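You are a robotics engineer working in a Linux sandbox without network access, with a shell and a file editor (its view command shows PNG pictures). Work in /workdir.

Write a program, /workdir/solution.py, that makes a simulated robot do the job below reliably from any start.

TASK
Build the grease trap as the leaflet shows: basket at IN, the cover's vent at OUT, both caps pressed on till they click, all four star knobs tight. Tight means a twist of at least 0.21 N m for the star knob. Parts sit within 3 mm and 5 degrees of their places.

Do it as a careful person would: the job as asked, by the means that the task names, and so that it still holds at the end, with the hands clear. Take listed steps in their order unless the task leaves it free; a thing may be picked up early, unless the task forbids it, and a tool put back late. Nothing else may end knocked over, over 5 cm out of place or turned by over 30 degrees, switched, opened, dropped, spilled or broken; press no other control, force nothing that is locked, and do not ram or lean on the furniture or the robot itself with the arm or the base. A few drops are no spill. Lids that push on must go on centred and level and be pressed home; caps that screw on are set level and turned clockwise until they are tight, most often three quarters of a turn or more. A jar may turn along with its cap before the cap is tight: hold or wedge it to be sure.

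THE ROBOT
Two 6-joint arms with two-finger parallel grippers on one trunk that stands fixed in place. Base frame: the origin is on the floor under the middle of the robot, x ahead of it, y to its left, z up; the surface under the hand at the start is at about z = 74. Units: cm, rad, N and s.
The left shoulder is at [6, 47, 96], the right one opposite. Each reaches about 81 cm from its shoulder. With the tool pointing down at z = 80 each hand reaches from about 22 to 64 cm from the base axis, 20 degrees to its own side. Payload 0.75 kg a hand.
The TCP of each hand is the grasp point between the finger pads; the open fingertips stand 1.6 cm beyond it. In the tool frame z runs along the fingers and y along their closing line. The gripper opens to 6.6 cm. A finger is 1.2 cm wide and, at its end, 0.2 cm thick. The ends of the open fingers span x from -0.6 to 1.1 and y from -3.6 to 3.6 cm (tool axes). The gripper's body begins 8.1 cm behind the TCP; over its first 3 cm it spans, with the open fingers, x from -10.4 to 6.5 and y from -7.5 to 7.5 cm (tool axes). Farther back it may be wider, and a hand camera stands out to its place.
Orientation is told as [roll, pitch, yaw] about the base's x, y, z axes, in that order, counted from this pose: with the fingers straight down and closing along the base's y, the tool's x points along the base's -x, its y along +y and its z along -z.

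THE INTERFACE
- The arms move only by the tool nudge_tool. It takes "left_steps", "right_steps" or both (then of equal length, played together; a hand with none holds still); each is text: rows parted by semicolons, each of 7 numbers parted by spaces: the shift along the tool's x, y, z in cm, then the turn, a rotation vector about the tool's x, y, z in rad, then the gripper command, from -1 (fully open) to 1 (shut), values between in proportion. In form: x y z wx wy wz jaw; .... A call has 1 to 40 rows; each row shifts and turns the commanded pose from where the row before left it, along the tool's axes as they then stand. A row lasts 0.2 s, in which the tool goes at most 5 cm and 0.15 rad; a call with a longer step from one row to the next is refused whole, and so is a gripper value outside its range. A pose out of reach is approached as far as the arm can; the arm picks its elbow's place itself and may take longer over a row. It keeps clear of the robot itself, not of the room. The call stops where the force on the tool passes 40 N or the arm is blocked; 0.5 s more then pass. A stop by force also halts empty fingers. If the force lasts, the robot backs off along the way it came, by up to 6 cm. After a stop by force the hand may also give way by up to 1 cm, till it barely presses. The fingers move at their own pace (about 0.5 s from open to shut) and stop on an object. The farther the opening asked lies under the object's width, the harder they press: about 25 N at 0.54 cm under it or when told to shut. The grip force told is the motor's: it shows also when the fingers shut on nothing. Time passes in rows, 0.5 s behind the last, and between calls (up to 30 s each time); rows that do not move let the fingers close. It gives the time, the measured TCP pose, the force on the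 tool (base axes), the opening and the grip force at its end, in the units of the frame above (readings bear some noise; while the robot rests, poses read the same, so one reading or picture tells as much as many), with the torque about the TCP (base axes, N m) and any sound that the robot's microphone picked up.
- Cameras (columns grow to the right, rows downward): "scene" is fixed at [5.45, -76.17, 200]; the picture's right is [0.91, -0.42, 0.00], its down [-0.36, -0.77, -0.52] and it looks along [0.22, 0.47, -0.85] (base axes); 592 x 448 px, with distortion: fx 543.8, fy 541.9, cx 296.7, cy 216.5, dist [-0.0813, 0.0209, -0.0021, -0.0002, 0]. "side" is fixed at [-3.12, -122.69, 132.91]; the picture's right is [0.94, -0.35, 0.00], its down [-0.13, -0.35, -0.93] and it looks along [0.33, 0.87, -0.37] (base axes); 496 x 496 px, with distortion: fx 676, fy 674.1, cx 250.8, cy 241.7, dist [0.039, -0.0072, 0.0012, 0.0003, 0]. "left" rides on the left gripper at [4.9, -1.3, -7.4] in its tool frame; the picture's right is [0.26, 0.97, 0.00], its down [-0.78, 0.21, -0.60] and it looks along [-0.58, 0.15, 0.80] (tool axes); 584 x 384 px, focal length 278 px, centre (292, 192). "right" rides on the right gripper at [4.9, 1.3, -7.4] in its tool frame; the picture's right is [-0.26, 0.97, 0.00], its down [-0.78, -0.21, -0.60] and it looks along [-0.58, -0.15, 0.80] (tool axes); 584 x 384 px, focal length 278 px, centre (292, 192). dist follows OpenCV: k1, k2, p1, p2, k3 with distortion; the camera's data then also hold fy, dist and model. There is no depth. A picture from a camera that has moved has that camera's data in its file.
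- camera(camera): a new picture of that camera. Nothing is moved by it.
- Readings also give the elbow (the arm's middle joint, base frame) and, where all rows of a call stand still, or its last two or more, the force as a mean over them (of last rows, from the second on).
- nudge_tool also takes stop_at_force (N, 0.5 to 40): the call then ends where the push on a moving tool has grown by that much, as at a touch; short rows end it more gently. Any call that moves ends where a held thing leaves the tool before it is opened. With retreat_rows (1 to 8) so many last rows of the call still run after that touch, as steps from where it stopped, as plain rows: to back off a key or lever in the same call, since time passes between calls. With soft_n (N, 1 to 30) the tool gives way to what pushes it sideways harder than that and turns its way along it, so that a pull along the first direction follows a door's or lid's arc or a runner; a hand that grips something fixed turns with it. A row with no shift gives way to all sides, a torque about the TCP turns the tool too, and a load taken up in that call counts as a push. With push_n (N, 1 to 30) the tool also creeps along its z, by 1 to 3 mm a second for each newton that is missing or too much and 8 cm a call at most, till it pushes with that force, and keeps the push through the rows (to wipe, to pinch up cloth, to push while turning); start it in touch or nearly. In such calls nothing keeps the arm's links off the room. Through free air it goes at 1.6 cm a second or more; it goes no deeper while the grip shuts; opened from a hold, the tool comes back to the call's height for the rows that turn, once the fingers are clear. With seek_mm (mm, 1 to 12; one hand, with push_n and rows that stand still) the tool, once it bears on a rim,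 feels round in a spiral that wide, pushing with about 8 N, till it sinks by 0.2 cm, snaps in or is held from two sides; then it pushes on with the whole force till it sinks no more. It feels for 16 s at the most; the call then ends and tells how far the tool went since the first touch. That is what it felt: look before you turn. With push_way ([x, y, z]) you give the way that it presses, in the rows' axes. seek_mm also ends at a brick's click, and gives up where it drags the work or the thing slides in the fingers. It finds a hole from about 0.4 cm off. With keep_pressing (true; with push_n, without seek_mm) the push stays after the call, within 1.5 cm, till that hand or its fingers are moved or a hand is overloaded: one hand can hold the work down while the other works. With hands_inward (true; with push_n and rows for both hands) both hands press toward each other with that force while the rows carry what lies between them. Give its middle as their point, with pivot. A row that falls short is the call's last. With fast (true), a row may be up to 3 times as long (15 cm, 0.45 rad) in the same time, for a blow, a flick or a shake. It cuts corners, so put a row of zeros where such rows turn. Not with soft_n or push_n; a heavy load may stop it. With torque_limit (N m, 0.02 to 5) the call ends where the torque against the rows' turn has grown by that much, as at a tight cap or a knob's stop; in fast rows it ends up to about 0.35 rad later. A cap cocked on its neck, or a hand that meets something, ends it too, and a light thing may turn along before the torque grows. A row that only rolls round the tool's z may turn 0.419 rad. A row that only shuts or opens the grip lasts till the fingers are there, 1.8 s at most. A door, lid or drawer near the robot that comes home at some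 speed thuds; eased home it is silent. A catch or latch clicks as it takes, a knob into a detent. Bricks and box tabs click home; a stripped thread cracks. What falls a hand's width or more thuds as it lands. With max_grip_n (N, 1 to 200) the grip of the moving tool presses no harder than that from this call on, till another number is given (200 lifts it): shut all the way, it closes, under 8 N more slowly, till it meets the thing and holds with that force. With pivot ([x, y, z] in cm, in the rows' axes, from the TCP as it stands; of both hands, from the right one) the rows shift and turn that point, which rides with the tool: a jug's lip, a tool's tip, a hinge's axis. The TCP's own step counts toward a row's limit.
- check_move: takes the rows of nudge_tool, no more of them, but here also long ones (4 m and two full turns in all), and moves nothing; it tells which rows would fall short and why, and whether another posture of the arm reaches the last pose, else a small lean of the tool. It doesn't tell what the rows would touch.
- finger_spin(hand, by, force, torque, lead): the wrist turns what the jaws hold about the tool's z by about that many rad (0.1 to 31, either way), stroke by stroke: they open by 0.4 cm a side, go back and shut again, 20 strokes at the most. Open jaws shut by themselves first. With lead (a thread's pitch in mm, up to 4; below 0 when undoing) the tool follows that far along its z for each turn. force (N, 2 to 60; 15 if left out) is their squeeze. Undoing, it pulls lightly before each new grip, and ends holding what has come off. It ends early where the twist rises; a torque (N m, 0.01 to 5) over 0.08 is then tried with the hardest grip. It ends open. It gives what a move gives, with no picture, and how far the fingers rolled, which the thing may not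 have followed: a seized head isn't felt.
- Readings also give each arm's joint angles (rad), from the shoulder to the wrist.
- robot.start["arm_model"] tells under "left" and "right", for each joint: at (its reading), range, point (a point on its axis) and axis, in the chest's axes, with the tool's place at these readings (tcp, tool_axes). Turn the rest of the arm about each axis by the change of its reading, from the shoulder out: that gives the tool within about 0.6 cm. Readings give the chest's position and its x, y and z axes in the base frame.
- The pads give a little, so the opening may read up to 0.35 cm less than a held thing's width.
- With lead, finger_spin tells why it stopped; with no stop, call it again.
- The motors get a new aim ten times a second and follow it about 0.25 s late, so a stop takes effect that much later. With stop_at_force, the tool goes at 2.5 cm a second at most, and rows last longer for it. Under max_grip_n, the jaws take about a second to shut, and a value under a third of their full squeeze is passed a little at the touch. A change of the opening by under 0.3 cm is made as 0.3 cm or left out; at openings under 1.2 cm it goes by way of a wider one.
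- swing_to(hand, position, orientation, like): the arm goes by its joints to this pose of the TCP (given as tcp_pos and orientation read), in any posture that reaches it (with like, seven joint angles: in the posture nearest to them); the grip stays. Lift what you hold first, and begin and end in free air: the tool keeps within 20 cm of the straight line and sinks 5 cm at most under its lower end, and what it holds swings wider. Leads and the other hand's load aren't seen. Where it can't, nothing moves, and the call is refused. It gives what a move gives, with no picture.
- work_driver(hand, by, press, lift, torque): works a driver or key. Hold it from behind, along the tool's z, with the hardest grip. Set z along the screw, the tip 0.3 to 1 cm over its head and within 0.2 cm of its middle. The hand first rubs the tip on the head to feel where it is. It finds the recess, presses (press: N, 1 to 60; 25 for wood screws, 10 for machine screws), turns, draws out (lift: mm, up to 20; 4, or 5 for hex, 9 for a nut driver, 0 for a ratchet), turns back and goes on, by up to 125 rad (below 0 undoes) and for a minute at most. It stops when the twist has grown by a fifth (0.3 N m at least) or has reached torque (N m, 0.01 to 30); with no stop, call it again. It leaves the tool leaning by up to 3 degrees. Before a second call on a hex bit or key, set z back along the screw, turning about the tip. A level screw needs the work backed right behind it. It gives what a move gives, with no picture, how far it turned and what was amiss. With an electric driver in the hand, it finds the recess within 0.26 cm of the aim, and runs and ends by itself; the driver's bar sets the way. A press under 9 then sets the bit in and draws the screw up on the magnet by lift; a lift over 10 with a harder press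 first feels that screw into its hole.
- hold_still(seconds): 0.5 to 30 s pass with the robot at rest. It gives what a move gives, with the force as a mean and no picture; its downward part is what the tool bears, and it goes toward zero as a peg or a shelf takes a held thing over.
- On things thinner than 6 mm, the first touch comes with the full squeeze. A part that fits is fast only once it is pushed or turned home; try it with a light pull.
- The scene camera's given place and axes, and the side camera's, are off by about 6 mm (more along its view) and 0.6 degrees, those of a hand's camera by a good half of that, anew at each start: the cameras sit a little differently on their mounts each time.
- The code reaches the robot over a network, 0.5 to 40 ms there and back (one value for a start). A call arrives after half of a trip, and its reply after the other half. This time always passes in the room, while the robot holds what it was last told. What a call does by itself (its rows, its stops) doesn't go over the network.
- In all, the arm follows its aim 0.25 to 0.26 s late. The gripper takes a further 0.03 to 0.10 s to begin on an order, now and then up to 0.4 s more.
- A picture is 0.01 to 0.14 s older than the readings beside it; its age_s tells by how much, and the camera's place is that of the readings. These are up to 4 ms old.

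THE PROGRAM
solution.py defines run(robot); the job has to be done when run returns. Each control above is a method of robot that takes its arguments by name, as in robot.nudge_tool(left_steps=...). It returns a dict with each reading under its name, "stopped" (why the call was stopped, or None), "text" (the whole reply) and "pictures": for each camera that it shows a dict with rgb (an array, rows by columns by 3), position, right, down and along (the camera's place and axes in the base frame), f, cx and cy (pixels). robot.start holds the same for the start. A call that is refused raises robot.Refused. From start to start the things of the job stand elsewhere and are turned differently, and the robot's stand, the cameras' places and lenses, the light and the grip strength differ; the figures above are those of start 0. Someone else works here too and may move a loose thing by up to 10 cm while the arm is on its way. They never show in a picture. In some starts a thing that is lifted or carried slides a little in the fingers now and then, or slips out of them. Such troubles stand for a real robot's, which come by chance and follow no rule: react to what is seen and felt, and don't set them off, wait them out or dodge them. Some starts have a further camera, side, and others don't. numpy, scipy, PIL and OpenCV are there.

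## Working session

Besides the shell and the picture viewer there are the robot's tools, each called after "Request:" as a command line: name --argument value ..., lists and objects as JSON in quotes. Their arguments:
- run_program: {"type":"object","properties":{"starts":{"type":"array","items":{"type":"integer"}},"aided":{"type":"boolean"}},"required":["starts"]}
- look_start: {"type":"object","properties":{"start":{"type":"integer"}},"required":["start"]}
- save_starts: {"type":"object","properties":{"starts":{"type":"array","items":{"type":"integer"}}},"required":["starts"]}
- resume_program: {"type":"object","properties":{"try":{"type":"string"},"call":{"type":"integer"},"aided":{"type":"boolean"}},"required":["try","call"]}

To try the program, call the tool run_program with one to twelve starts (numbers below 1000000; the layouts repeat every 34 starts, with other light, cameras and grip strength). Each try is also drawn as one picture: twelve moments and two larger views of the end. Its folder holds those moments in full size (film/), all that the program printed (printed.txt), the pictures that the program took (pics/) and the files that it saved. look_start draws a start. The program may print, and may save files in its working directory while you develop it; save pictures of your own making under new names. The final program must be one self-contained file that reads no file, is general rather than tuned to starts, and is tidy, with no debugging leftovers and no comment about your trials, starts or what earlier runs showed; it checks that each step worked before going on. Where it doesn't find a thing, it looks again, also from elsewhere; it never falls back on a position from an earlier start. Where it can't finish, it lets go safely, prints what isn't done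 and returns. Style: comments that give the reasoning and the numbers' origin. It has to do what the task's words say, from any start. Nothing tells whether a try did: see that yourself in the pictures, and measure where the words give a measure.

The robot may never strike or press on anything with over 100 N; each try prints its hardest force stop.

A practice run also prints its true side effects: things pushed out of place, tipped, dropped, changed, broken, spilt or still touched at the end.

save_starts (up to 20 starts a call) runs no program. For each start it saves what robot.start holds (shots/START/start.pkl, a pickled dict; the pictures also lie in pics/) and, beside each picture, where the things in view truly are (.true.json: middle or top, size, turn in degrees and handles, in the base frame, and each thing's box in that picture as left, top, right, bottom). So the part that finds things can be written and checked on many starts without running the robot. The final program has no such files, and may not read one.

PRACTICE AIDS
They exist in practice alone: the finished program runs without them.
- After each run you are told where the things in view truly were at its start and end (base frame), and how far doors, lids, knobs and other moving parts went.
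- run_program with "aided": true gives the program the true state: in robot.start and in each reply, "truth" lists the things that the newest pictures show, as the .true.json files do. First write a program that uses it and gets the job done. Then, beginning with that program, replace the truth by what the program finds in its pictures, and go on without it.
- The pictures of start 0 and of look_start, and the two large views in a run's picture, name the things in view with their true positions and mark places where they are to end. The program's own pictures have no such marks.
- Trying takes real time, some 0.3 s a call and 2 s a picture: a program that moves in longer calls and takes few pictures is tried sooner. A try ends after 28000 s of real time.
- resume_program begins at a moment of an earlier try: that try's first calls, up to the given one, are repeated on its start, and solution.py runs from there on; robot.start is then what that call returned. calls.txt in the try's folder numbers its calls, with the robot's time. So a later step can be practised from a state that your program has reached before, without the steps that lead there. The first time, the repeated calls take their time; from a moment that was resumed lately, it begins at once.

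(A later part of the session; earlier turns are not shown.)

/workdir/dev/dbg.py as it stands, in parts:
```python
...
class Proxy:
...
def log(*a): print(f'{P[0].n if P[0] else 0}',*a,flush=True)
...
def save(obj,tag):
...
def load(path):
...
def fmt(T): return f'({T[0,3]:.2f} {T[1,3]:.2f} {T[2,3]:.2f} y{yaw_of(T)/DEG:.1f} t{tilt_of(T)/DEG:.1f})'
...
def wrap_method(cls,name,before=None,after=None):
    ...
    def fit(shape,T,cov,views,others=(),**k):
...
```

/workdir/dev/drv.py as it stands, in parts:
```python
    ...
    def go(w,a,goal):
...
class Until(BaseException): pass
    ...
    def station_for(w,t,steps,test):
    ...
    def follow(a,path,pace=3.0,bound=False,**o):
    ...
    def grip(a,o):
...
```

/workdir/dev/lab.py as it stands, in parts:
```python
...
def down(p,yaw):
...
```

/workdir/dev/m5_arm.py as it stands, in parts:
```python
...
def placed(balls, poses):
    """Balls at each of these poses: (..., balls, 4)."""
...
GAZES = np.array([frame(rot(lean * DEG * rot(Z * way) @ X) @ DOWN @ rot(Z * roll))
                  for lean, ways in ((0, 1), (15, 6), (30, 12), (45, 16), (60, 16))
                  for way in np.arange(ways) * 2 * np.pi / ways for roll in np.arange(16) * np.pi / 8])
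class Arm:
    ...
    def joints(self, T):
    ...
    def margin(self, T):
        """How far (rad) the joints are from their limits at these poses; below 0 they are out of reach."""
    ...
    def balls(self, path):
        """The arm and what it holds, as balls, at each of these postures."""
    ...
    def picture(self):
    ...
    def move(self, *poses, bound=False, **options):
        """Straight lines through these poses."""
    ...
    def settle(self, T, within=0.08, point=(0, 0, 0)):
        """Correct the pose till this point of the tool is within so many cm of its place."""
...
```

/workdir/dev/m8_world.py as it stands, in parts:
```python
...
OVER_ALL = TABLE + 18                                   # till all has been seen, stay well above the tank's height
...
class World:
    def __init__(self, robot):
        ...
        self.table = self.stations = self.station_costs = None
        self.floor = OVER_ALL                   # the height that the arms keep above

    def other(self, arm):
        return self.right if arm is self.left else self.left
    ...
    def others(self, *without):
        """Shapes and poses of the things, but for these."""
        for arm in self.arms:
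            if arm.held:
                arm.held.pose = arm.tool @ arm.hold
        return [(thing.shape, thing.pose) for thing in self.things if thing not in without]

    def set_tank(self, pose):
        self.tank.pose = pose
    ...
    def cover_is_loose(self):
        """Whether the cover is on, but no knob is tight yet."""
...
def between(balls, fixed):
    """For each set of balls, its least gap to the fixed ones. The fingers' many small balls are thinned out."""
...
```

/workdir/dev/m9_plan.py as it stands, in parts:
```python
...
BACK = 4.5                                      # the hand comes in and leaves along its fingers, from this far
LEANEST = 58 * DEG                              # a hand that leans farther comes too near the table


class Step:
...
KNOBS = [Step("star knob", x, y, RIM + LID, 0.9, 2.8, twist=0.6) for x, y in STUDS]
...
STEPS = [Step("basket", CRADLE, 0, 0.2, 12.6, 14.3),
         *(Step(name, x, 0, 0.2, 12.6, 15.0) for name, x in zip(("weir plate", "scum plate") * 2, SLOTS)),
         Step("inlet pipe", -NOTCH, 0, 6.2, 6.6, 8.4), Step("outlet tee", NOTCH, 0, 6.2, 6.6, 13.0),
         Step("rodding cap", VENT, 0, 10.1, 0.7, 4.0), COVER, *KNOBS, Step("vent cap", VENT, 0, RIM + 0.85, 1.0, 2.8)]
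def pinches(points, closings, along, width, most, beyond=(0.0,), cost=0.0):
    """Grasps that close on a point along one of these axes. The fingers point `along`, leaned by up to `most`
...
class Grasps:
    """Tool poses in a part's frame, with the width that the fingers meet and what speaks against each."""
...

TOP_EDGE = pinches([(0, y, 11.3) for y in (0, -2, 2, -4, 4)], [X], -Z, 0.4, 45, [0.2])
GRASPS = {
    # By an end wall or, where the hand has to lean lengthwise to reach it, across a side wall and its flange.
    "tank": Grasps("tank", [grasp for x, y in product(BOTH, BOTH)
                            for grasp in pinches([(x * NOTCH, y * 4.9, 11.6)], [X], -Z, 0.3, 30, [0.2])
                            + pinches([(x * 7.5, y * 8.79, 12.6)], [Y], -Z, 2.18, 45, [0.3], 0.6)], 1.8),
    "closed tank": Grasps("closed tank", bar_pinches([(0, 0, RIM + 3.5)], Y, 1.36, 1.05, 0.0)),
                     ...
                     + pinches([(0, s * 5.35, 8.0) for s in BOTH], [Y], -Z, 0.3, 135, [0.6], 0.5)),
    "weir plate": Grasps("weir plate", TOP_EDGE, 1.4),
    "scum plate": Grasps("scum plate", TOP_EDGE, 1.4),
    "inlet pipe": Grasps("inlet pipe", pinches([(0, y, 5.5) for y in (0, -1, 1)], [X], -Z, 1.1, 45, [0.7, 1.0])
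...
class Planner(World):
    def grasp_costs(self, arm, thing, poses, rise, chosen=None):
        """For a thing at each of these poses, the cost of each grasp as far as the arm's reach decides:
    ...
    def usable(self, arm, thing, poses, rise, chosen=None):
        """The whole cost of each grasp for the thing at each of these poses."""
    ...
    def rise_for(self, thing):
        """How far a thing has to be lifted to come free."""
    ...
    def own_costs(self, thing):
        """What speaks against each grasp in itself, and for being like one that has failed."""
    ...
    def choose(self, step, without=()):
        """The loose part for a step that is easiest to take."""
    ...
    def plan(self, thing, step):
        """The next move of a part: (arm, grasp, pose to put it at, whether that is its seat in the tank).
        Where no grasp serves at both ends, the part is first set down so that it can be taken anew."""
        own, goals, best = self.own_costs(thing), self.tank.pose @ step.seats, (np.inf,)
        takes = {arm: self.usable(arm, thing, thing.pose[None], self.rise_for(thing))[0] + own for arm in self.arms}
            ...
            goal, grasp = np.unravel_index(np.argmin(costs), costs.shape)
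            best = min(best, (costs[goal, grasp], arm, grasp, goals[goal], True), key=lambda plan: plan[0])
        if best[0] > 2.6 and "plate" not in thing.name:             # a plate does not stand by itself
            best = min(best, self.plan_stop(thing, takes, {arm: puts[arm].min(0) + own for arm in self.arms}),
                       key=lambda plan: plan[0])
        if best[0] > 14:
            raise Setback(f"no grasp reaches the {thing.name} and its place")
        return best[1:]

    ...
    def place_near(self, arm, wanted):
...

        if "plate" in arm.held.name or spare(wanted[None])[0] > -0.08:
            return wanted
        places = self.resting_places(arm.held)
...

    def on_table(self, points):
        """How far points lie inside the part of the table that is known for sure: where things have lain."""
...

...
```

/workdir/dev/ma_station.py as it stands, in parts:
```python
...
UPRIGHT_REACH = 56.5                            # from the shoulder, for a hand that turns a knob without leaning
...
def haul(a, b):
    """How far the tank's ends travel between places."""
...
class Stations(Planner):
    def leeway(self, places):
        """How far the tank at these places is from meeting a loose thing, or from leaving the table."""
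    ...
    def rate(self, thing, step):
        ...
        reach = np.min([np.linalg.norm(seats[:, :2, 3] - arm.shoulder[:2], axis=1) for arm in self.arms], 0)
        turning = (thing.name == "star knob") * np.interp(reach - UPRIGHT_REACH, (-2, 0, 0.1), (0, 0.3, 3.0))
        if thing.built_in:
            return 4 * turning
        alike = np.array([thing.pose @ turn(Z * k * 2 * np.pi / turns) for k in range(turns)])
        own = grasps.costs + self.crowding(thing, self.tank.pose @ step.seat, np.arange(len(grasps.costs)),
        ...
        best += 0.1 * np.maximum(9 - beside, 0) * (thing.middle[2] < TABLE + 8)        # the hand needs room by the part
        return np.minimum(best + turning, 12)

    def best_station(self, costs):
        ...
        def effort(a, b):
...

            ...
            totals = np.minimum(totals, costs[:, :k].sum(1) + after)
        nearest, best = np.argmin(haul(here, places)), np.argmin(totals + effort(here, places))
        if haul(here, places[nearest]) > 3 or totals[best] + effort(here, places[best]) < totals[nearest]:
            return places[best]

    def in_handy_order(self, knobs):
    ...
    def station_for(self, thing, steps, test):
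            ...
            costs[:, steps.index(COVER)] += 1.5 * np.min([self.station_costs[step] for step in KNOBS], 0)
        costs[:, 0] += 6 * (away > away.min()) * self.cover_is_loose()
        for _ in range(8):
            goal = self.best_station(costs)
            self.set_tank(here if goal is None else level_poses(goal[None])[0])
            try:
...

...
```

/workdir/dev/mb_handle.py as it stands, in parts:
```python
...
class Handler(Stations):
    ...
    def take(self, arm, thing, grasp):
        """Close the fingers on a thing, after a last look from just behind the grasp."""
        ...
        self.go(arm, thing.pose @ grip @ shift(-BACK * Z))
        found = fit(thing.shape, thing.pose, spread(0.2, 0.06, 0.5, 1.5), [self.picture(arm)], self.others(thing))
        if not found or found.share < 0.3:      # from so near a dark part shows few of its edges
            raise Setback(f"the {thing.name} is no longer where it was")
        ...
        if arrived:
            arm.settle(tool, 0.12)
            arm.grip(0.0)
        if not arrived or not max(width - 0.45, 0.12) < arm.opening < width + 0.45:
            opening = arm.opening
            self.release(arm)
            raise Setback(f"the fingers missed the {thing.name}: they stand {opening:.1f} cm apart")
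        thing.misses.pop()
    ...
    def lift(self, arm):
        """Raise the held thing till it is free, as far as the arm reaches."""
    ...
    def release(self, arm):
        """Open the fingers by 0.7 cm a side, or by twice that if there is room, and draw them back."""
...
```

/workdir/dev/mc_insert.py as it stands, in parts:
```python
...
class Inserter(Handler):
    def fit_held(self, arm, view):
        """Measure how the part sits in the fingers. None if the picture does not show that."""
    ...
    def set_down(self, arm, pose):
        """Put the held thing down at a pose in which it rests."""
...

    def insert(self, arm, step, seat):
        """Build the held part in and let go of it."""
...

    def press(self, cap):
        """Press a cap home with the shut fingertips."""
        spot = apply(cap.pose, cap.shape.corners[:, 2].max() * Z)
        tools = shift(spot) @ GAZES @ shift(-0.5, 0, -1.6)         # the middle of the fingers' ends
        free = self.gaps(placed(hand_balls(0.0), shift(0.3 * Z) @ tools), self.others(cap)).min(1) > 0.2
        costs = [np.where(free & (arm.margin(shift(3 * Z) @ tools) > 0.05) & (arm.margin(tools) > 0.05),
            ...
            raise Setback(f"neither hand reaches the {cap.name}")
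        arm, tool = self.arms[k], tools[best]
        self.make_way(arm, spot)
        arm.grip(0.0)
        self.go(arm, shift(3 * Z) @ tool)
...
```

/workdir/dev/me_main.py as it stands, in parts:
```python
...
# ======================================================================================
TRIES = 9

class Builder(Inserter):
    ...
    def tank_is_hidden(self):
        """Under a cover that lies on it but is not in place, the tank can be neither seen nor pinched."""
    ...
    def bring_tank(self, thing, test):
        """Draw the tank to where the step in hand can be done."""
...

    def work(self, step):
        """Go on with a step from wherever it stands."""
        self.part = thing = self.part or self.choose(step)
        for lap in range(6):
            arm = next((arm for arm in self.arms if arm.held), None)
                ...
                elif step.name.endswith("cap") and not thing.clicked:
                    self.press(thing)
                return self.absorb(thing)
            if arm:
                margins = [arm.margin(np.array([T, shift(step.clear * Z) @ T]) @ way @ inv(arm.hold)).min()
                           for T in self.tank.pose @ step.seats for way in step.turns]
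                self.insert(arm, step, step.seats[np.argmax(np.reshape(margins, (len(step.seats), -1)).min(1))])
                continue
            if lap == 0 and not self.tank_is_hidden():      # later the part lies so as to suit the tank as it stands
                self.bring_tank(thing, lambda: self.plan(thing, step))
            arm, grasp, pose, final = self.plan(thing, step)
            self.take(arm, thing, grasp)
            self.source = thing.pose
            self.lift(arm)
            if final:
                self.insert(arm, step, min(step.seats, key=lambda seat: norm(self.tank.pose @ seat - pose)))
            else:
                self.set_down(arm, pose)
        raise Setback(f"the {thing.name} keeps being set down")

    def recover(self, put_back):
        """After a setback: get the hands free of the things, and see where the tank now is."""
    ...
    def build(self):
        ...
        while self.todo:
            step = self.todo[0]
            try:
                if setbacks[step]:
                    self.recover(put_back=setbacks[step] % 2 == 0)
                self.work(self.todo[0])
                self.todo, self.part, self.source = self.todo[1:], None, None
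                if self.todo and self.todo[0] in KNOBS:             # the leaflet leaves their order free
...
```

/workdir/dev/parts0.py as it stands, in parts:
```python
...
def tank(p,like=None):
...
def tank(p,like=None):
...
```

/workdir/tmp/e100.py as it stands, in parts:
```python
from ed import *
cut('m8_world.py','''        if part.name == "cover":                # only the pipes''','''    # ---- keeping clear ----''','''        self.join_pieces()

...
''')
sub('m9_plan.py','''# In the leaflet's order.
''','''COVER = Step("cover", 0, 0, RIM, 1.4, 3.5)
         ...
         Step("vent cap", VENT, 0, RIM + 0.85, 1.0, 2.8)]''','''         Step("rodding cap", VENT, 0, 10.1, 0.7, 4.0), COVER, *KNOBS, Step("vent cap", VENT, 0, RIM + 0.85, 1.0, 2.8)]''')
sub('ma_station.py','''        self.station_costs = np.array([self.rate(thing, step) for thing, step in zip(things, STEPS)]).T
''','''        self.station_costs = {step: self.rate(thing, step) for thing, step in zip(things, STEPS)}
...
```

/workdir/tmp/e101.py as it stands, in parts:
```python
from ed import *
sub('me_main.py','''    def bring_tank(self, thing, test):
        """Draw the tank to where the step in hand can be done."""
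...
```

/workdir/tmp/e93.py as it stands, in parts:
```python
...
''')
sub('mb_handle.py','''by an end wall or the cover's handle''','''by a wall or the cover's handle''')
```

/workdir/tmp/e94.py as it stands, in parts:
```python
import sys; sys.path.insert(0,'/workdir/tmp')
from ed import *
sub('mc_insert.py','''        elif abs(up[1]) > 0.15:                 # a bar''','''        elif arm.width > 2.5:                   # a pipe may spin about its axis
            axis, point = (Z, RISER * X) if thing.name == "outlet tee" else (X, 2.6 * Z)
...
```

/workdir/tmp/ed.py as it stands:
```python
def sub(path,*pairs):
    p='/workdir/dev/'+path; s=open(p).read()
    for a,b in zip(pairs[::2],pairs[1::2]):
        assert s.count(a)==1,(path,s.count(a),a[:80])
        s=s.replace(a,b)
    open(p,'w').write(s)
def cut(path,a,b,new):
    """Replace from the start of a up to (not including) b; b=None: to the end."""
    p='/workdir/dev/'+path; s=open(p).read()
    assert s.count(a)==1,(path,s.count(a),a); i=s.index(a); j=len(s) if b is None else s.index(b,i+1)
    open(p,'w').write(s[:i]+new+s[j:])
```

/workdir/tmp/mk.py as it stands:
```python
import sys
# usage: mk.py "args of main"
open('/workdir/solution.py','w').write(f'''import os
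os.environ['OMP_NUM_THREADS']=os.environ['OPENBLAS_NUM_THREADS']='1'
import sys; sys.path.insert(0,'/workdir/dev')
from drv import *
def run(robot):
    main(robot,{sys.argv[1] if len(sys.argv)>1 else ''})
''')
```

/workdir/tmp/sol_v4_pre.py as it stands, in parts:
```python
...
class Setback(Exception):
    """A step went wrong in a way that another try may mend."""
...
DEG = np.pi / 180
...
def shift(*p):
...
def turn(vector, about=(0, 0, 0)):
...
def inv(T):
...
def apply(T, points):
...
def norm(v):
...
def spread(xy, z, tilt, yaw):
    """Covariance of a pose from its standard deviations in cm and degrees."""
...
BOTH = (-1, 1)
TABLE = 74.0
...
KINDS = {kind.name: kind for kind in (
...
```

```bash
cd /workdir && export OMP_NUM_THREADS=1 && cat > tmp/e110.py <<'E'
import sys; sys.path.insert(0,'/workdir/tmp')
from ed import *
sub('ma_station.py',
'''        nearest, best = np.argmin(haul(here, places)), np.argmin(totals + effort(here, places))
        if haul(here, places[nearest]) > 3 or totals[best] + effort(here, places[best]) < totals[nearest]:
            return places[best]
''','''        away = haul(here, places)
        moves = np.where(away > 3, totals + effort(here, places), np.inf)       # a drag is only good to 1.5 cm
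        if away.min() > 3 or moves.min() < totals[np.argmin(away)]:
            return places[np.argmin(moves)]
''',
'''        costs[:, 0] += 6 * (away > away.min()) * self.cover_is_loose()
''','''        costs[:, 0] += 6 * (away > away.min()) * self.cover_is_loose()
        # Things may have got in the way since. And what keeps going wrong here may go well elsewhere.
        costs[:, 0] += 8 * (self.leeway(self.stations) < -0.7) + 12 * (away < 6) * (self.setbacks > 3)
''',
'''        turning = (thing.name == "star knob") * np.interp(reach - UPRIGHT_REACH, (-2, 0, 0.1), (0, 0.3, 3.0))
        if thing.built_in:
            return 4 * turning
''','''        leaning = np.interp(reach - UPRIGHT_REACH, (-2, 0, 0.1), (0, 0.3, 3.0))
        if thing.built_in:                      # it has yet to be turned or pressed
            return 4 * leaning
''',
'''        for arm in self.arms:
            takes = self.usable(arm, thing, alike, self.rise_for(thing)).min(0)
            # A part can be set down and taken anew, but there is little room for that where both arms reach.
            detour = 2.5 if np.isfinite(takes).any() and thing.name != "cover" else 5
            takes = own[fitting] + np.minimum(takes[fitting], np.inf if "plate" in thing.name else detour)
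''','''        firsts = {arm: self.usable(arm, thing, alike, self.rise_for(thing)).min(0) for arm in self.arms}
        for arm in self.arms:
            # A part can be set down and taken anew, but there is little room for that where both arms reach.
            detour = 2.5 if np.isfinite(firsts[arm]).any() and thing.name != "cover" else 5
            if "plate" in thing.name:
                detour = (firsts[self.other(arm)] + grasps.costs)[grasps.widths == STRIP].min()
            takes = own[fitting] + np.minimum(firsts[arm][fitting], detour)
''',
'''np.minimum(best + turning, 12)''','''np.minimum(best + leaning * (thing.name == "star knob"), 12)''')
sub('m8_world.py','''        self.floor = OVER_ALL                   # the height that the arms keep above
''','''        self.floor = OVER_ALL                   # the height that the arms keep above
        self.setbacks = 0                       # in the step in hand
''')
sub('m9_plan.py',
'''LEANEST = 58 * DEG                              # a hand that leans farther comes too near the table
''','''LEANEST = 58 * DEG                              # a hand that leans farther comes too near the table
STRIP = 2.0                                     # a plate's width on either side of its opening
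''',
'''TOP_EDGE = pinches([(0, y, 11.3) for y in (0, -2, 2, -4, 4)], [X], -Z, 0.4, 45, [0.2])
''','''def plate_pinches(opening):
    """By the top edge. A plate that has fallen flat is pinched across a strip, at the height of its opening;
    these poses have the fingertips 0.4 cm over its face, and from there they feel their way down."""
    return pinches([(0, y, 11.3) for y in (0, -2, 2, -4, 4)], [X], -Z, 0.4, 45, [0.2]) + [
        grasp for x, y in product(BOTH, BOTH)
        for grasp in pinches([(0.6 * x, 6.55 * y, opening)], [Y], -x * X, STRIP, 30, [1.6], 3.0)]


''',
'''Grasps("weir plate", TOP_EDGE, 1.4)''','''Grasps("weir plate", plate_pinches(8.65), 1.4)''',
'''Grasps("scum plate", TOP_EDGE, 1.4)''','''Grasps("scum plate", plate_pinches(2.1), 1.4)''',
'''        Where no grasp serves at both ends, the part is first set down so that it can be taken anew."""''',
'''        Where no grasp serves at both ends, the part is first set down so that it can be taken anew.
        A plate does not stand by itself: it goes from hand to hand instead, and the pose is None."""''',
'''            best = min(best, (costs[goal, grasp], arm, grasp, goals[goal], True), key=lambda plan: plan[0])
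        if best[0] > 2.6 and "plate" not in thing.name:             # a plate does not stand by itself
''','''            best = min(best, (costs[goal, grasp], arm, grasp, goals[goal], True), key=lambda plan: plan[0])
            if "plate" in thing.name:
                costs = np.where(GRASPS[thing.name].widths == STRIP, takes[arm] + puts[self.other(arm)].min(), np.inf)
                best = min(best, (costs.min() + 2, arm, np.argmin(costs), None, False), key=lambda plan: plan[0])
        if best[0] > 2.6 and "plate" not in thing.name:
''',
'''        if "plate" in arm.held.name or spare(wanted[None])[0] > -0.08:
''','''        if spare(wanted[None])[0] > (-0.8 if "plate" in arm.held.name else -0.08):      # a plate needs its slot
''',
'''    def on_table(self, points):''','''    def plan_passing(self, arm, step):
        """Where to hold out a plate to the other hand, and that hand's grasp. The hands stand at right angles, so
        the plate slopes between them, midway between the shoulders and a hand's length over the tank."""
        thing, partner, grasps = arm.held, self.other(arm), GRASPS[arm.held.name]
        own = self.usable(partner, thing, self.tank.pose @ step.seats, step.clear).min(0) + self.own_costs(thing)
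        poses = np.array([shift(x, y, STAND + RIM + 14) @ turn(yaw * DEG * Z) @ turn(tilt * DEG * Y)
                          @ shift(-thing.shape.middle) for x, y, yaw, tilt in
                          product((32, 38, 44), (-6, 0, 6), range(0, 360, 15), (-55, -45, -35, 35, 45, 55))])
        tools = poses @ inv(arm.hold)
        spare = np.minimum(arm.margin(tools), arm.margin(tools @ shift(-BACK * Z)))
        costs = self.grasp_costs(partner, thing, poses, 0) + own + (tools[:, 2, 2] + np.where(
            spare > 0.1, 2.5 * np.maximum(0.4 - spare, 0), np.inf))[:, None]
        for k, grasp in zip(*np.unravel_index(np.argsort(costs, axis=None)[:400], costs.shape)):
            giving = arm.joints(np.array([tools[k], tools[k] @ shift(-BACK * Z)]))
            taking = partner.balls([partner.joints(poses[k] @ grasps.poses[grasp])])[0]
            bare = arm.balls(giving)
            bare = np.delete(bare, np.s_[len(grasps.balls[0]):][:len(thing.kind.balls)], 1)
            if costs[k, grasp] < np.inf and between(bare, taking).min() > 2.5:
                return tools[k], grasp
        raise Setback(f"the hands cannot pass the {thing.name} on")

    def on_table(self, points):''')
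E
python tmp/e110.py; grep -n "def balls" -A12 dev/m5_arm.py
```

```text
164:    def balls(self, path):
165-        """The arm and what it holds, as balls, at each of these postures."""
166-        hand = hand_balls(self.opening if self.held else max(self.opening, self.jaw))
167-        if self.held:
168-            hand = np.vstack([hand, placed(self.held.kind.balls, self.hold)])
169-        tools, points, _ = zip(*(chain(self.side, q) for q in path))
170-        shares = np.linspace(0, 1, 5, endpoint=False)[:, None]
171-        links = [np.vstack([a + shares * (b - a) for a, b in (p[1:3], p[2:4])])[2:] for p in points]
172-        return np.concatenate([placed(hand, np.array(tools)), np.pad(links, ((0, 0), (0, 0), (0, 1)),
173-                                                                     constant_values=4.0)], 1)
174-
175-    def picture(self):
176-        reply = self.robot.camera(camera=self.name)
```

```bash
cd /workdir && export OMP_NUM_THREADS=1 && cat > tmp/e111.py <<'E'
import sys; sys.path.insert(0,'/workdir/tmp')
from ed import *
sub('m9_plan.py','plate_pinches(2.1)','plate_pinches(1.9)',
'''            giving = arm.joints(np.array([tools[k], tools[k] @ shift(-BACK * Z)]))
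            taking = partner.balls([partner.joints(poses[k] @ grasps.poses[grasp])])[0]
            bare = arm.balls(giving)
            bare = np.delete(bare, np.s_[len(grasps.balls[0]):][:len(thing.kind.balls)], 1)
            if costs[k, grasp] < np.inf and between(bare, taking).min() > 2.5:
''','''            giving = arm.balls([arm.joints(tools[k])])
            taking = partner.balls([partner.joints(poses[k] @ grasps.poses[grasp])])[0]
            if costs[k, grasp] < np.inf and between(giving[:, giving[0, :, 3] > 0], taking)[0] > 2.5:
''')
sub('mb_handle.py',
'''        found = fit(thing.shape, thing.pose, spread(0.2, 0.06, 0.5, 1.5), [self.picture(arm)], self.others(thing))
''','''        cov = spread(0.4, 0.4, 2, 2) if self.other(arm).held else spread(0.2, 0.06, 0.5, 1.5)
        found = fit(thing.shape, thing.pose, cov, [self.picture(arm)], self.others(thing))
''',
'''            arm.settle(tool, 0.12)
            arm.grip(0.0)
''','''            arm.settle(tool, 0.12)
            if width == STRIP:                  # down past its face and its edge, till the fingertips bear lightly
                face = thing.pose[:3, 0] * np.sign(grip[0, 3])
                arm.move(shift(-1.2 * face) @ tool, pace=0.6, bound=True)
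            arm.grip(0.0)
''')
sub('mc_insert.py',
'''    def insert(self, arm, step, seat):''','''    def pass_on(self, arm, step):
        """Give a plate that is held by a strip to the other hand."""
        thing, partner = arm.held, self.other(arm)
        self.fit_held(arm, self.picture(arm))
        tool, grasp = self.plan_passing(arm, step)
        self.go(partner, PARKED)
        self.go(arm, tool)
        self.fit_held(arm, self.picture(arm))
        self.take(partner, thing, grasp)
        self.release(arm)
        thing.seat = None
        self.go(arm, PARKED)

    def insert(self, arm, step, seat):''',
'''    def press(self, cap):
        """Press a cap home with the shut fingertips."""
        spot = apply(cap.pose, cap.shape.corners[:, 2].max() * Z)
        tools = shift(spot) @ GAZES @ shift(-0.5, 0, -1.6)         # the middle of the fingers' ends
''','''    def plan_press(self, cap):
        """The arm and the pose in which the middle of its shut fingertips bears on a cap."""
        tools = shift(apply(cap.pose, cap.shape.corners[:, 2].max() * Z)) @ GAZES @ shift(-0.5, 0, -1.6)
''',
'''        arm, tool = self.arms[k], tools[best]
        self.make_way(arm, spot)
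''','''        return self.arms[k], tools[best]

    def press(self, cap):
        arm, tool = self.plan_press(cap)
        self.make_way(arm, cap.middle)
''')
sub('me_main.py','TRIES = 9','TRIES = 12',
'''        for lap in range(6):''','''        for lap in range(7):''',
'''                    self.press(thing)
''','''                    self.bring_tank(thing, lambda: self.plan_press(thing))
                    self.press(thing)
''',
'''            if arm:
                margins = [arm.margin(np.array([T, shift(step.clear * Z) @ T]) @ way @ inv(arm.hold)).min()
                           for T in self.tank.pose @ step.seats for way in step.turns]
                self.insert(arm, step, step.seats[np.argmax(np.reshape(margins, (len(step.seats), -1)).min(1))])
                continue
            if lap == 0 and not self.tank_is_hidden():      # later the part lies so as to suit the tank as it stands
                self.bring_tank(thing, lambda: self.plan(thing, step))
            arm, grasp, pose, final = self.plan(thing, step)
            self.take(arm, thing, grasp)
            self.source = thing.pose
            self.lift(arm)
            if final:
                self.insert(arm, step, min(step.seats, key=lambda seat: norm(self.tank.pose @ seat - pose)))
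            else:
                self.set_down(arm, pose)
        raise Setback(f"the {thing.name} keeps being set down")
''','''            if arm and "plate" in thing.name and arm.width > STRIP / 2:
                self.pass_on(arm, step)
            elif arm:
                margins = [arm.margin(np.array([T, shift(step.clear * Z) @ T]) @ way @ inv(arm.hold)).min()
                           for T in self.tank.pose @ step.seats for way in step.turns]
                self.insert(arm, step, step.seats[np.argmax(np.reshape(margins, (len(step.seats), -1)).min(1))])
            else:
                if lap == 0 and not self.tank_is_hidden():  # later the part lies so as to suit the tank as it stands
                    self.bring_tank(thing, lambda: self.plan(thing, step))
                self.fetch(thing, step)
        raise Setback(f"the {thing.name} keeps being set down")
''',
'''    def work(self, step):''','''    def fetch(self, thing, step):
        """Pick a part up, and take it as far as this grasp serves."""
        arm, grasp, pose, final = self.plan(thing, step)
        self.take(arm, thing, grasp)
        self.source = thing.pose
        self.lift(arm)
        if final:
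            self.insert(arm, step, min(step.seats, key=lambda seat: norm(self.tank.pose @ seat - pose)))
        elif pose is not None:
            self.set_down(arm, pose)

    def work(self, step):''',
'''            step = self.todo[0]
            try:
                if setbacks[step]:
                    self.recover(put_back=setbacks[step] % 2 == 0)
''','''            step = self.todo[0]
            self.setbacks = setbacks[step]
            try:
                if self.setbacks:
                    self.recover(put_back=self.setbacks % 2 == 0)
''')
E
python tmp/e111.py; cat >> dev/drv.py <<'E'
def droptest(w):
    """Let the first plate fall somewhere on its way."""
    n=int(os.getcwd().split('start')[-1]); rng=np.random.default_rng(n); st={'n':0}; go=Builder.go
    def go2(w,a,goal):
        if a.held and 'plate' in a.held.name and st['n']==0:
            st['n']=1; q=a.joints(goal) if goal.ndim==2 else goal; path=w.route(a,q)
            k=max(2,int(len(path)*rng.uniform(0.15,0.7))); a.follow(path[:k]); log('  DROP at',fmt(a.tool),k,len(path))
            a.grip(3.0); a.grip(0.0); raise Setback('TEST drop')
        return go(w,a,goal)
    Builder.go=go2
    wrap_method(Builder,'pass_on',before=lambda w,a,s:(log(' PASS',a.name),save(w,'pass')),after=lambda r,w,a,s:log(' passed'))
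    wrap_method(Builder,'plan_passing',after=lambda r,w,a,s:log('  meet',fmt(r[0]),r[1]))
    wrap_method(Builder,'check',after=lambda r,w,t,s:(log('  checked',fmt(t.pose),t.seat is not None),save(w,'checked')))
E
cat > tmp/t131.py <<'E'
import sys; sys.path.insert(0,'/workdir/dev')
from me_main import *
from dbg import *
import time
f=lambda p:None if p is None else '(%.1f,%.1f,%.0f)'%(p[0],p[1],p[2]/DEG)
for n in ('weir plate','scum plate'): print(n,len(GRASPS[n].widths),(GRASPS[n].widths==STRIP).sum(), [fmt(r) for r in KINDS[n].rests])
for nm,g in GRASPS.items(): assert 'plate' in nm or not (g.widths==STRIP).any()
w=load('/workdir/runs/057_start258/ck_105.pkl'); w.setbacks=0
allsteps=list(w.station_costs); KNOBS[:]=allsteps[9:13]; STEPS[:]=allsteps
import m9_plan,ma_station; ma_station.COVER=allsteps[8]
step=w.todo[0]; thing=w.choose(step); print(step.name,fmt(w.tank.pose),[ (t.name,fmt(t.pose)) for t in w.named('rack')])
rng=np.random.default_rng(0); rack=w.named('rack')[0]
for k in range(14):
    while True:
        T=shift(rng.uniform(28,66),rng.uniform(-45,15),TABLE+0.2)@turn(Z*rng.uniform(0,6.3))@turn(np.pi/2*Y)@shift(-thing.shape.middle)
        if w.gaps(placed(thing.kind.balls,shift(0.3*Z)@T),w.others(thing)).min()>0: break
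    thing.pose=T; t0=time.time(); here=w.tank.pose
    try:
        g=w.station_for(thing,w.todo,lambda:w.plan(thing,step))
        if g is not None: w.set_tank(level_poses(g[None])[0])
        arm,grasp,pose,final=w.plan(thing,step); G=GRASPS[thing.name]
        tool=thing.pose@G.poses[grasp]
        arm.held,arm.hold,arm.opening=thing,inv(G.poses[grasp]),2.0
        r=w.plan_passing(arm,step)
        print(thing.middle if 0 else apply(T,thing.shape.middle),'st',f(g),arm.name,'lean',round(np.arccos(-tool[2,2])/DEG),'meet',fmt(r[0]),r[1],'%.1fs'%(time.time()-t0))
    except Setback as e: print(apply(T,thing.shape.middle),e)
    for a in w.arms: a.held=None
    w.set_tank(here)
E
python tmp/t131.py
```

```text
weir plate 194 72 ['(0.00 0.00 0.20 y0.0 t90.0)', '(0.00 0.00 0.00 y0.0 t0.0)', '(0.00 0.00 12.20 y0.0 t180.0)', '(0.00 0.00 7.55 y0.0 t90.0)']
scum plate 194 72 ['(0.00 0.00 0.20 y0.0 t90.0)', '(0.00 0.00 12.20 y0.0 t180.0)', '(-0.00 -0.00 -0.00 y0.0 t0.0)', '(0.00 0.00 7.55 y0.0 t90.0)']
weir plate (43.48 -0.41 74.22 y-30.1 t0.2) [('rack', '(50.54 -33.30 74.00 y-89.8 t0.0)')]
[64.42 10.54 74.2 ] no grasp reaches the weir plate and its place
[65.17 -9.61 74.2 ] no grasp reaches the weir plate and its place
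[65.77  1.87 74.2 ] no grasp reaches the weir plate and its place
[65.37  5.22 74.2 ] no grasp reaches the weir plate and its place
[ 30.86 -11.94  74.2 ] st (45.0,1.0,-10) right lean 23 meet (50.17 3.73 103.78 y75.0 t102.5) 107 1.8s
[61.26 11.5  74.2 ] st None left lean 23 meet (36.71 4.55 104.78 y135.0 t147.5) 88 1.1s
[64.92  8.86 74.2 ] no grasp reaches the weir plate and its place
[65.68 10.15 74.2 ] st None left lean 30 meet (42.84 10.42 104.88 y135.0 t155.0) 90 1.2s
[ 61.56 -10.47  74.2 ] st (37.5,-2.0,90) right lean 8 meet (25.73 4.10 104.51 y105.0 t132.5) 23 1.3s
[ 29.58 -11.84  74.2 ] st None right lean 23 meet (50.17 3.73 103.78 y75.0 t102.5) 4 1.1s
[65.86 -5.75 74.2 ] no grasp reaches the weir plate and its place
[62.32  8.67 74.2 ] no grasp reaches the weir plate and its place
[ 65.06 -10.48  74.2 ] no grasp reaches the weir plate and its place
[ 64.98 -10.64  74.2 ] no grasp reaches the weir plate and its place
```

```bash
cd /workdir && export OMP_NUM_THREADS=1 && python tmp/mk.py "hook=droptest,**(dict(skip=1,until=2) if int(os.getcwd().split('start')[-1])%2 else dict(skip=2,until=3))"
```

```text
(no output)
```

Request:
run_program --starts '[1,2,3,4,5,6]' --aided true

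```text
start 1: the program ran to its end; ended at 414 s after 180 calls; force stops 0; side effects: none; picture: runs/059_start1/film.png
truly, at the start (base frame, cm): grease trap tank middle [49.9, -3.4, 81.2], turned -1.0 degrees; strainer basket middle [70.7, -50.3, 79.9], turned -91.0 degrees; weir plate middle [62.5, -23.4, 80.9], turned -90.0 degrees; scum plate middle [62.5, -30.6, 80.9], turned -90.0 degrees; weir plate middle [62.5, -27.0, 80.9], turned -90.0 degrees; scum plate middle [62.5, -34.2, 80.9], turned -90.0 degrees; inlet pipe middle [46.0, -25.9, 79.2], turned -90.0 degrees; outlet tee middle [58.5, -50.6, 76.8], turned 45.0 degrees; grease trap cover middle [67.8, 32.8, 76.8], turned -19.0 degrees; rodding cap middle [41.6, 26.3, 75.9], turned 179.0 degrees; star knob middle [47.0, 41.7, 75.6], turned 179.0 degrees; star knob middle [41.0, 50.0, 74.8], turned -42.0 degrees; star knob middle [46.8, 35.1, 75.6], turned 179.0 degrees; star knob middle [40.6, 35.3, 75.6], turned 179.0 degrees; vent cap middle [43.9, 17.1, 75.6], turned -127.0 degrees
truly, at the end (base frame, cm): grease trap tank middle [49.4, -1.9, 81.2], turned -39.0 degrees; strainer basket middle [70.7, -50.3, 79.9], turned -91.0 degrees; weir plate middle [62.5, -23.9, 80.9], turned -90.0 degrees; scum plate middle [62.5, -30.6, 80.9], turned -90.0 degrees; weir plate middle [67.0, -16.2, 74.7], turned -90.0 degrees; scum plate middle [62.5, -34.2, 80.9], turned -90.0 degrees; inlet pipe middle [46.0, -25.9, 79.2], turned -90.0 degrees; outlet tee middle [58.5, -50.6, 76.8], turned 45.0 degrees; grease trap cover middle [67.8, 32.8, 76.8], turned -19.0 degrees; rodding cap middle [41.6, 26.3, 75.9], turned 179.0 degrees; star knob middle [47.0, 41.7, 75.6], turned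 179.0 degrees; star knob middle [41.0, 50.0, 74.8], turned -42.0 degrees; star knob middle [46.8, 35.1, 75.6], turned 179.0 degrees; star knob middle [40.6, 35.3, 75.6], turned 179.0 degrees; vent cap middle [43.9, 17.1, 75.6], turned -127.0 degrees; trap parts board middle [55.0, -33.9, 79.1], turned -90.0 degrees

start 2: the program ran to its end; ended at 438 s after 184 calls; force stops 0; side effects: none; picture: runs/059_start2/film.png
truly, at the start (base frame, cm): grease trap tank middle [51.0, -6.9, 81.2], turned -140.0 degrees; strainer basket middle [61.3, -56.2, 79.9], turned 88.0 degrees; weir plate middle [58.0, -28.0, 80.9], turned -92.0 degrees; scum plate middle [57.8, -35.2, 80.9], turned -92.0 degrees; weir plate middle [57.9, -31.6, 80.9], turned -92.0 degrees; scum plate middle [57.7, -38.8, 80.9], turned -92.0 degrees; inlet pipe middle [41.5, -30.0, 79.2], turned -92.0 degrees; outlet tee middle [35.3, -41.5, 77.1], turned 168.0 degrees; grease trap cover middle [59.1, 25.2, 76.8], turned -176.0 degrees; rodding cap middle [37.4, 20.5, 75.9], turned -179.0 degrees; star knob middle [38.3, 44.0, 74.8], turned 15.0 degrees; star knob middle [36.0, 36.0, 75.6], turned -179.0 degrees; star knob middle [41.8, 26.8, 75.6], turned 91.0 degrees; star knob middle [34.3, 30.4, 75.6], turned -53.0 degrees; vent cap middle [34.6, 14.0, 75.6], turned 160.0 degrees; lid board middle [49.9, 25.1, 74.4], turned -89.0 degrees
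truly, at the end (base frame, cm): grease trap tank middle [40.6, -6.9, 81.2], turned 100.0 degrees; strainer basket middle [61.3, -56.2, 79.9], turned 88.0 degrees; weir plate middle [58.0, -28.0, 80.9], turned -92.0 degrees; scum plate middle [57.8, -35.2, 80.9], turned -92.0 degrees; weir plate middle [57.9, -31.6, 80.9], turned -92.0 degrees; scum plate middle [57.5, -46.4, 75.0], turned 105.0 degrees; inlet pipe middle [41.5, -30.0, 79.2], turned -92.0 degrees; outlet tee middle [35.3, -41.5, 77.1], turned 168.0 degrees; grease trap cover middle [59.1, 25.2, 76.8], turned -176.0 degrees; rodding cap middle [37.4, 20.5, 75.9], turned -179.0 degrees; star knob middle [38.3, 44.0, 74.8], turned 15.0 degrees; star knob middle [36.0, 36.0, 75.6], turned -179.0 degrees; star knob middle [41.8, 26.8, 75.6], turned 91.0 degrees; star knob middle [34.3, 30.4, 75.6], turned -53.0 degrees; vent cap middle [34.6, 14.0, 75.6], turned 160.0 degrees; trap parts board middle [50.2, -38.3, 79.1], turned -92.0 degrees

start 3: the program ran to its end; ended at 347 s after 137 calls; force stops 0; side effects: none; picture: runs/059_start3/film.png
truly, at the start (base frame, cm): grease trap tank middle [46.6, 5.6, 81.2], turned -2.0 degrees; strainer basket middle [54.1, -40.9, 80.7], turned 166.0 degrees; weir plate middle [51.0, -18.2, 80.9], turned -91.0 degrees; scum plate middle [50.9, -25.4, 80.9], turned -91.0 degrees; weir plate middle [50.9, -21.8, 80.9], turned -91.0 degrees; scum plate middle [50.8, -29.0, 80.9], turned -91.0 degrees; inlet pipe middle [34.5, -20.4, 79.2], turned -91.0 degrees; outlet tee middle [31.2, -46.7, 76.8], turned 169.0 degrees; grease trap cover middle [50.5, 35.0, 76.8], turned -90.0 degrees; rodding cap middle [32.5, 30.5, 75.9],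 turned -180.0 degrees; star knob middle [40.9, 54.9, 74.8], turned -102.0 degrees; star knob middle [29.6, 54.2, 74.8], turned 144.0 degrees; star knob middle [37.3, 44.2, 75.6], turned -73.0 degrees; star knob middle [33.8, 38.1, 75.6], turned 24.0 degrees; vent cap middle [28.1, 24.9, 75.3], turned -137.0 degrees; trap parts board middle [43.3, -28.5, 79.1], turned -91.0 degrees
truly, at the end (base frame, cm): grease trap tank middle [37.5, -3.6, 81.2], turned 1.0 degrees; strainer basket middle [54.1, -40.9, 80.7], turned 166.0 degrees; weir plate middle [33.4, -3.5, 80.5], turned 1.0 degrees; scum plate middle [50.9, -25.4, 80.9], turned -91.0 degrees; weir plate middle [50.9, -21.8, 80.9], turned -91.0 degrees; scum plate middle [50.8, -29.0, 80.9], turned -91.0 degrees; inlet pipe middle [34.5, -20.4, 79.2], turned -91.0 degrees; outlet tee middle [31.2, -46.7, 76.8], turned 169.0 degrees; grease trap cover middle [50.5, 35.0, 76.8], turned -90.0 degrees; rodding cap middle [32.5, 30.5, 75.9], turned -180.0 degrees; star knob middle [40.9, 54.9, 74.8], turned -102.0 degrees; star knob middle [29.6, 54.2, 74.8], turned 144.0 degrees; star knob middle [37.3, 44.2, 75.6], turned -73.0 degrees; star knob middle [33.8, 38.1, 75.6], turned 24.0 degrees; vent cap middle [28.1, 24.9, 75.3], turned -137.0 degrees; trap parts board middle [43.3, -28.5, 79.1], turned -91.0 degrees

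start 4: the program ran to its end; ended at 558 s after 199 calls; force stops 0; side effects: none; picture: runs/059_start4/film.png
truly, at the start (base frame, cm): grease trap tank middle [53.2, -2.8, 81.2], turned -105.0 degrees; strainer basket middle [64.2, -44.1, 80.7], turned 94.0 degrees; weir plate middle [58.7, -23.9, 80.9], turned -90.0 degrees; scum plate middle [58.7, -31.1, 80.9], turned -90.0 degrees; weir plate middle [58.7, -27.5, 80.9], turned -90.0 degrees; scum plate middle [58.7, -34.7, 80.9], turned -90.0 degrees; inlet pipe middle [42.2, -26.4, 79.2], turned -90.0 degrees; outlet tee middle [33.4, -55.2, 76.8], turned -114.0 degrees; grease trap cover middle [66.4, 28.2, 76.8], turned 92.0 degrees; rodding cap middle [42.2, 24.9, 75.9], turned 2.0 degrees; star knob middle [46.3, 40.9, 75.6], turned -14.0 degrees; star knob middle [35.9, 40.7, 75.6], turned -27.0 degrees; star knob middle [49.9, 31.5, 75.6], turned 159.0 degrees; star knob middle [35.7, 31.4, 75.6], turned -172.0 degrees; vent cap middle [48.9, 15.9, 75.3], turned -90.0 degrees; trap parts board middle [51.2, -34.4, 79.1], turned -90.0 degrees
truly, at the end (base frame, cm): grease trap tank middle [46.5, 0.7, 81.2], turned -31.0 degrees; strainer basket middle [64.2, -44.1, 80.7], turned 94.0 degrees; weir plate middle [58.8, -24.4, 80.9], turned -90.0 degrees; scum plate middle [58.7, -31.1, 80.9], turned -90.0 degrees; weir plate middle [58.7, -27.5, 80.9], turned -90.0 degrees; scum plate middle [55.6, -16.8, 74.7], turned -90.0 degrees; inlet pipe middle [42.2, -26.4, 79.2], turned -90.0 degrees; outlet tee middle [33.4, -55.2, 76.8], turned -114.0 degrees; grease trap cover middle [66.4, 28.2, 76.8], turned 92.0 degrees; rodding cap middle [42.2, 24.9, 75.9], turned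 2.0 degrees; star knob middle [46.3, 40.9, 75.6], turned -14.0 degrees; star knob middle [35.9, 40.7, 75.6], turned -27.0 degrees; star knob middle [49.9, 31.5, 75.6], turned 159.0 degrees; star knob middle [35.7, 31.4, 75.6], turned -172.0 degrees; vent cap middle [48.9, 15.9, 75.3], turned -90.0 degrees; trap parts board middle [51.2, -34.4, 79.1], turned -90.0 degrees

start 5: the program ran to its end; ended at 1020 s after 497 calls; force stops 0; side effects: none; picture: runs/059_start5/film.png
truly, at the start (base frame, cm): grease trap tank middle [43.5, -3.8, 81.2], turned -95.0 degrees; strainer basket middle [56.3, -49.6, 80.4], turned -69.0 degrees; weir plate middle [53.5, -23.3, 80.9], turned -90.0 degrees; scum plate middle [53.6, -30.5, 80.9], turned -90.0 degrees; weir plate middle [53.6, -26.9, 80.9], turned -90.0 degrees; scum plate middle [53.6, -34.1, 80.9], turned -90.0 degrees; inlet pipe middle [37.1, -25.9, 79.2], turned -90.0 degrees; outlet tee middle [32.7, -57.1, 76.3], turned -2.0 degrees; grease trap cover middle [57.2, 30.6, 76.8], turned 44.0 degrees; rodding cap middle [34.9, 21.9, 75.9], turned 143.0 degrees; star knob middle [37.5, 40.5, 75.6], turned 179.0 degrees; star knob middle [30.1, 44.6, 74.9], turned -119.0 degrees; star knob middle [37.4, 33.9, 75.6], turned 179.0 degrees; star knob middle [32.0, 36.1, 75.6], turned 93.0 degrees; vent cap middle [36.5, 14.7, 75.3], turned -121.0 degrees; lid board middle [44.9, 29.5, 74.4], turned -91.0 degrees
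truly, at the end (base frame, cm): grease trap tank middle [35.1, -4.5, 81.2], turned -79.0 degrees; strainer basket middle [56.3, -49.6, 80.4], turned -69.0 degrees; weir plate middle [70.5, -9.1, 80.1], turned -71.0 degrees; scum plate middle [53.6, -30.5, 80.9], turned -90.0 degrees; weir plate middle [53.6, -26.9, 80.9], turned -90.0 degrees; scum plate middle [53.6, -34.1, 80.9], turned -90.0 degrees; inlet pipe middle [37.1, -25.9, 79.2], turned -90.0 degrees; outlet tee middle [32.7, -57.1, 76.3], turned -2.0 degrees; grease trap cover middle [57.2, 30.6, 76.8], turned 44.0 degrees; rodding cap middle [34.9, 21.9, 75.9], turned 143.0 degrees; star knob middle [37.5, 40.5, 75.6], turned 179.0 degrees; star knob middle [30.1, 44.6, 74.9], turned -119.0 degrees; star knob middle [37.4, 33.9, 75.6], turned 179.0 degrees; star knob middle [32.0, 36.1, 75.6], turned 93.0 degrees; vent cap middle [36.5, 14.7, 75.3], turned -121.0 degrees; trap parts board middle [46.1, -33.8, 79.1], turned -90.0 degrees

start 6: the program ran to its end; ended at 497 s after 194 calls; force stops 2, the hardest at 41 N; side effects: none; picture: runs/059_start6/film.png
truly, at the start (base frame, cm): grease trap tank middle [54.8, -6.7, 81.2], turned 106.0 degrees; strainer basket middle [59.7, -59.2, 79.9], turned 108.0 degrees; weir plate middle [62.5, -28.4, 80.9], turned -90.0 degrees; scum plate middle [62.5, -35.6, 80.9], turned -90.0 degrees; weir plate middle [62.5, -32.0, 80.9], turned -90.0 degrees; scum plate middle [62.5, -39.2, 80.9], turned -90.0 degrees; inlet pipe middle [46.0, -30.9, 79.2], turned -90.0 degrees; outlet tee middle [45.4, -42.2, 77.6], turned -122.0 degrees; grease trap cover middle [62.9, 28.8, 76.8], turned 89.0 degrees; rodding cap middle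 [39.7, 20.4, 75.9], turned -137.0 degrees; star knob middle [46.9, 35.5, 75.6], turned -178.0 degrees; star knob middle [46.0, 44.8, 74.8], turned 134.0 degrees; star knob middle [46.1, 30.4, 75.6], turned -84.0 degrees; star knob middle [41.7, 30.2, 75.6], turned -80.0 degrees; vent cap middle [41.1, 13.3, 75.6], turned 19.0 degrees; lid board middle [54.7, 24.7, 74.4], turned -88.0 degrees
truly, at the end (base frame, cm): grease trap tank middle [43.4, -7.8, 81.2], turned 90.0 degrees; strainer basket middle [59.7, -59.2, 79.9], turned 108.0 degrees; weir plate middle [62.5, -28.4, 80.9], turned -90.0 degrees; scum plate middle [62.5, -35.6, 80.9], turned -90.0 degrees; weir plate middle [62.5, -31.5, 80.9], turned -90.0 degrees; scum plate middle [56.6, -32.2, 81.9], turned -91.0 degrees; inlet pipe middle [46.0, -30.9, 79.2], turned -90.0 degrees; outlet tee middle [45.4, -42.2, 77.6], turned -122.0 degrees; grease trap cover middle [62.9, 28.8, 76.8], turned 89.0 degrees; rodding cap middle [39.7, 20.4, 75.9], turned -137.0 degrees; star knob middle [46.9, 35.5, 75.6], turned -178.0 degrees; star knob middle [46.0, 44.8, 74.8], turned 134.0 degrees; star knob middle [46.1, 30.4, 75.6], turned -84.0 degrees; star knob middle [41.7, 30.2, 75.6], turned -80.0 degrees; vent cap middle [41.1, 13.3, 75.6], turned 19.0 degrees; trap parts board middle [55.0, -38.9, 79.1], turned -90.0 degrees
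```

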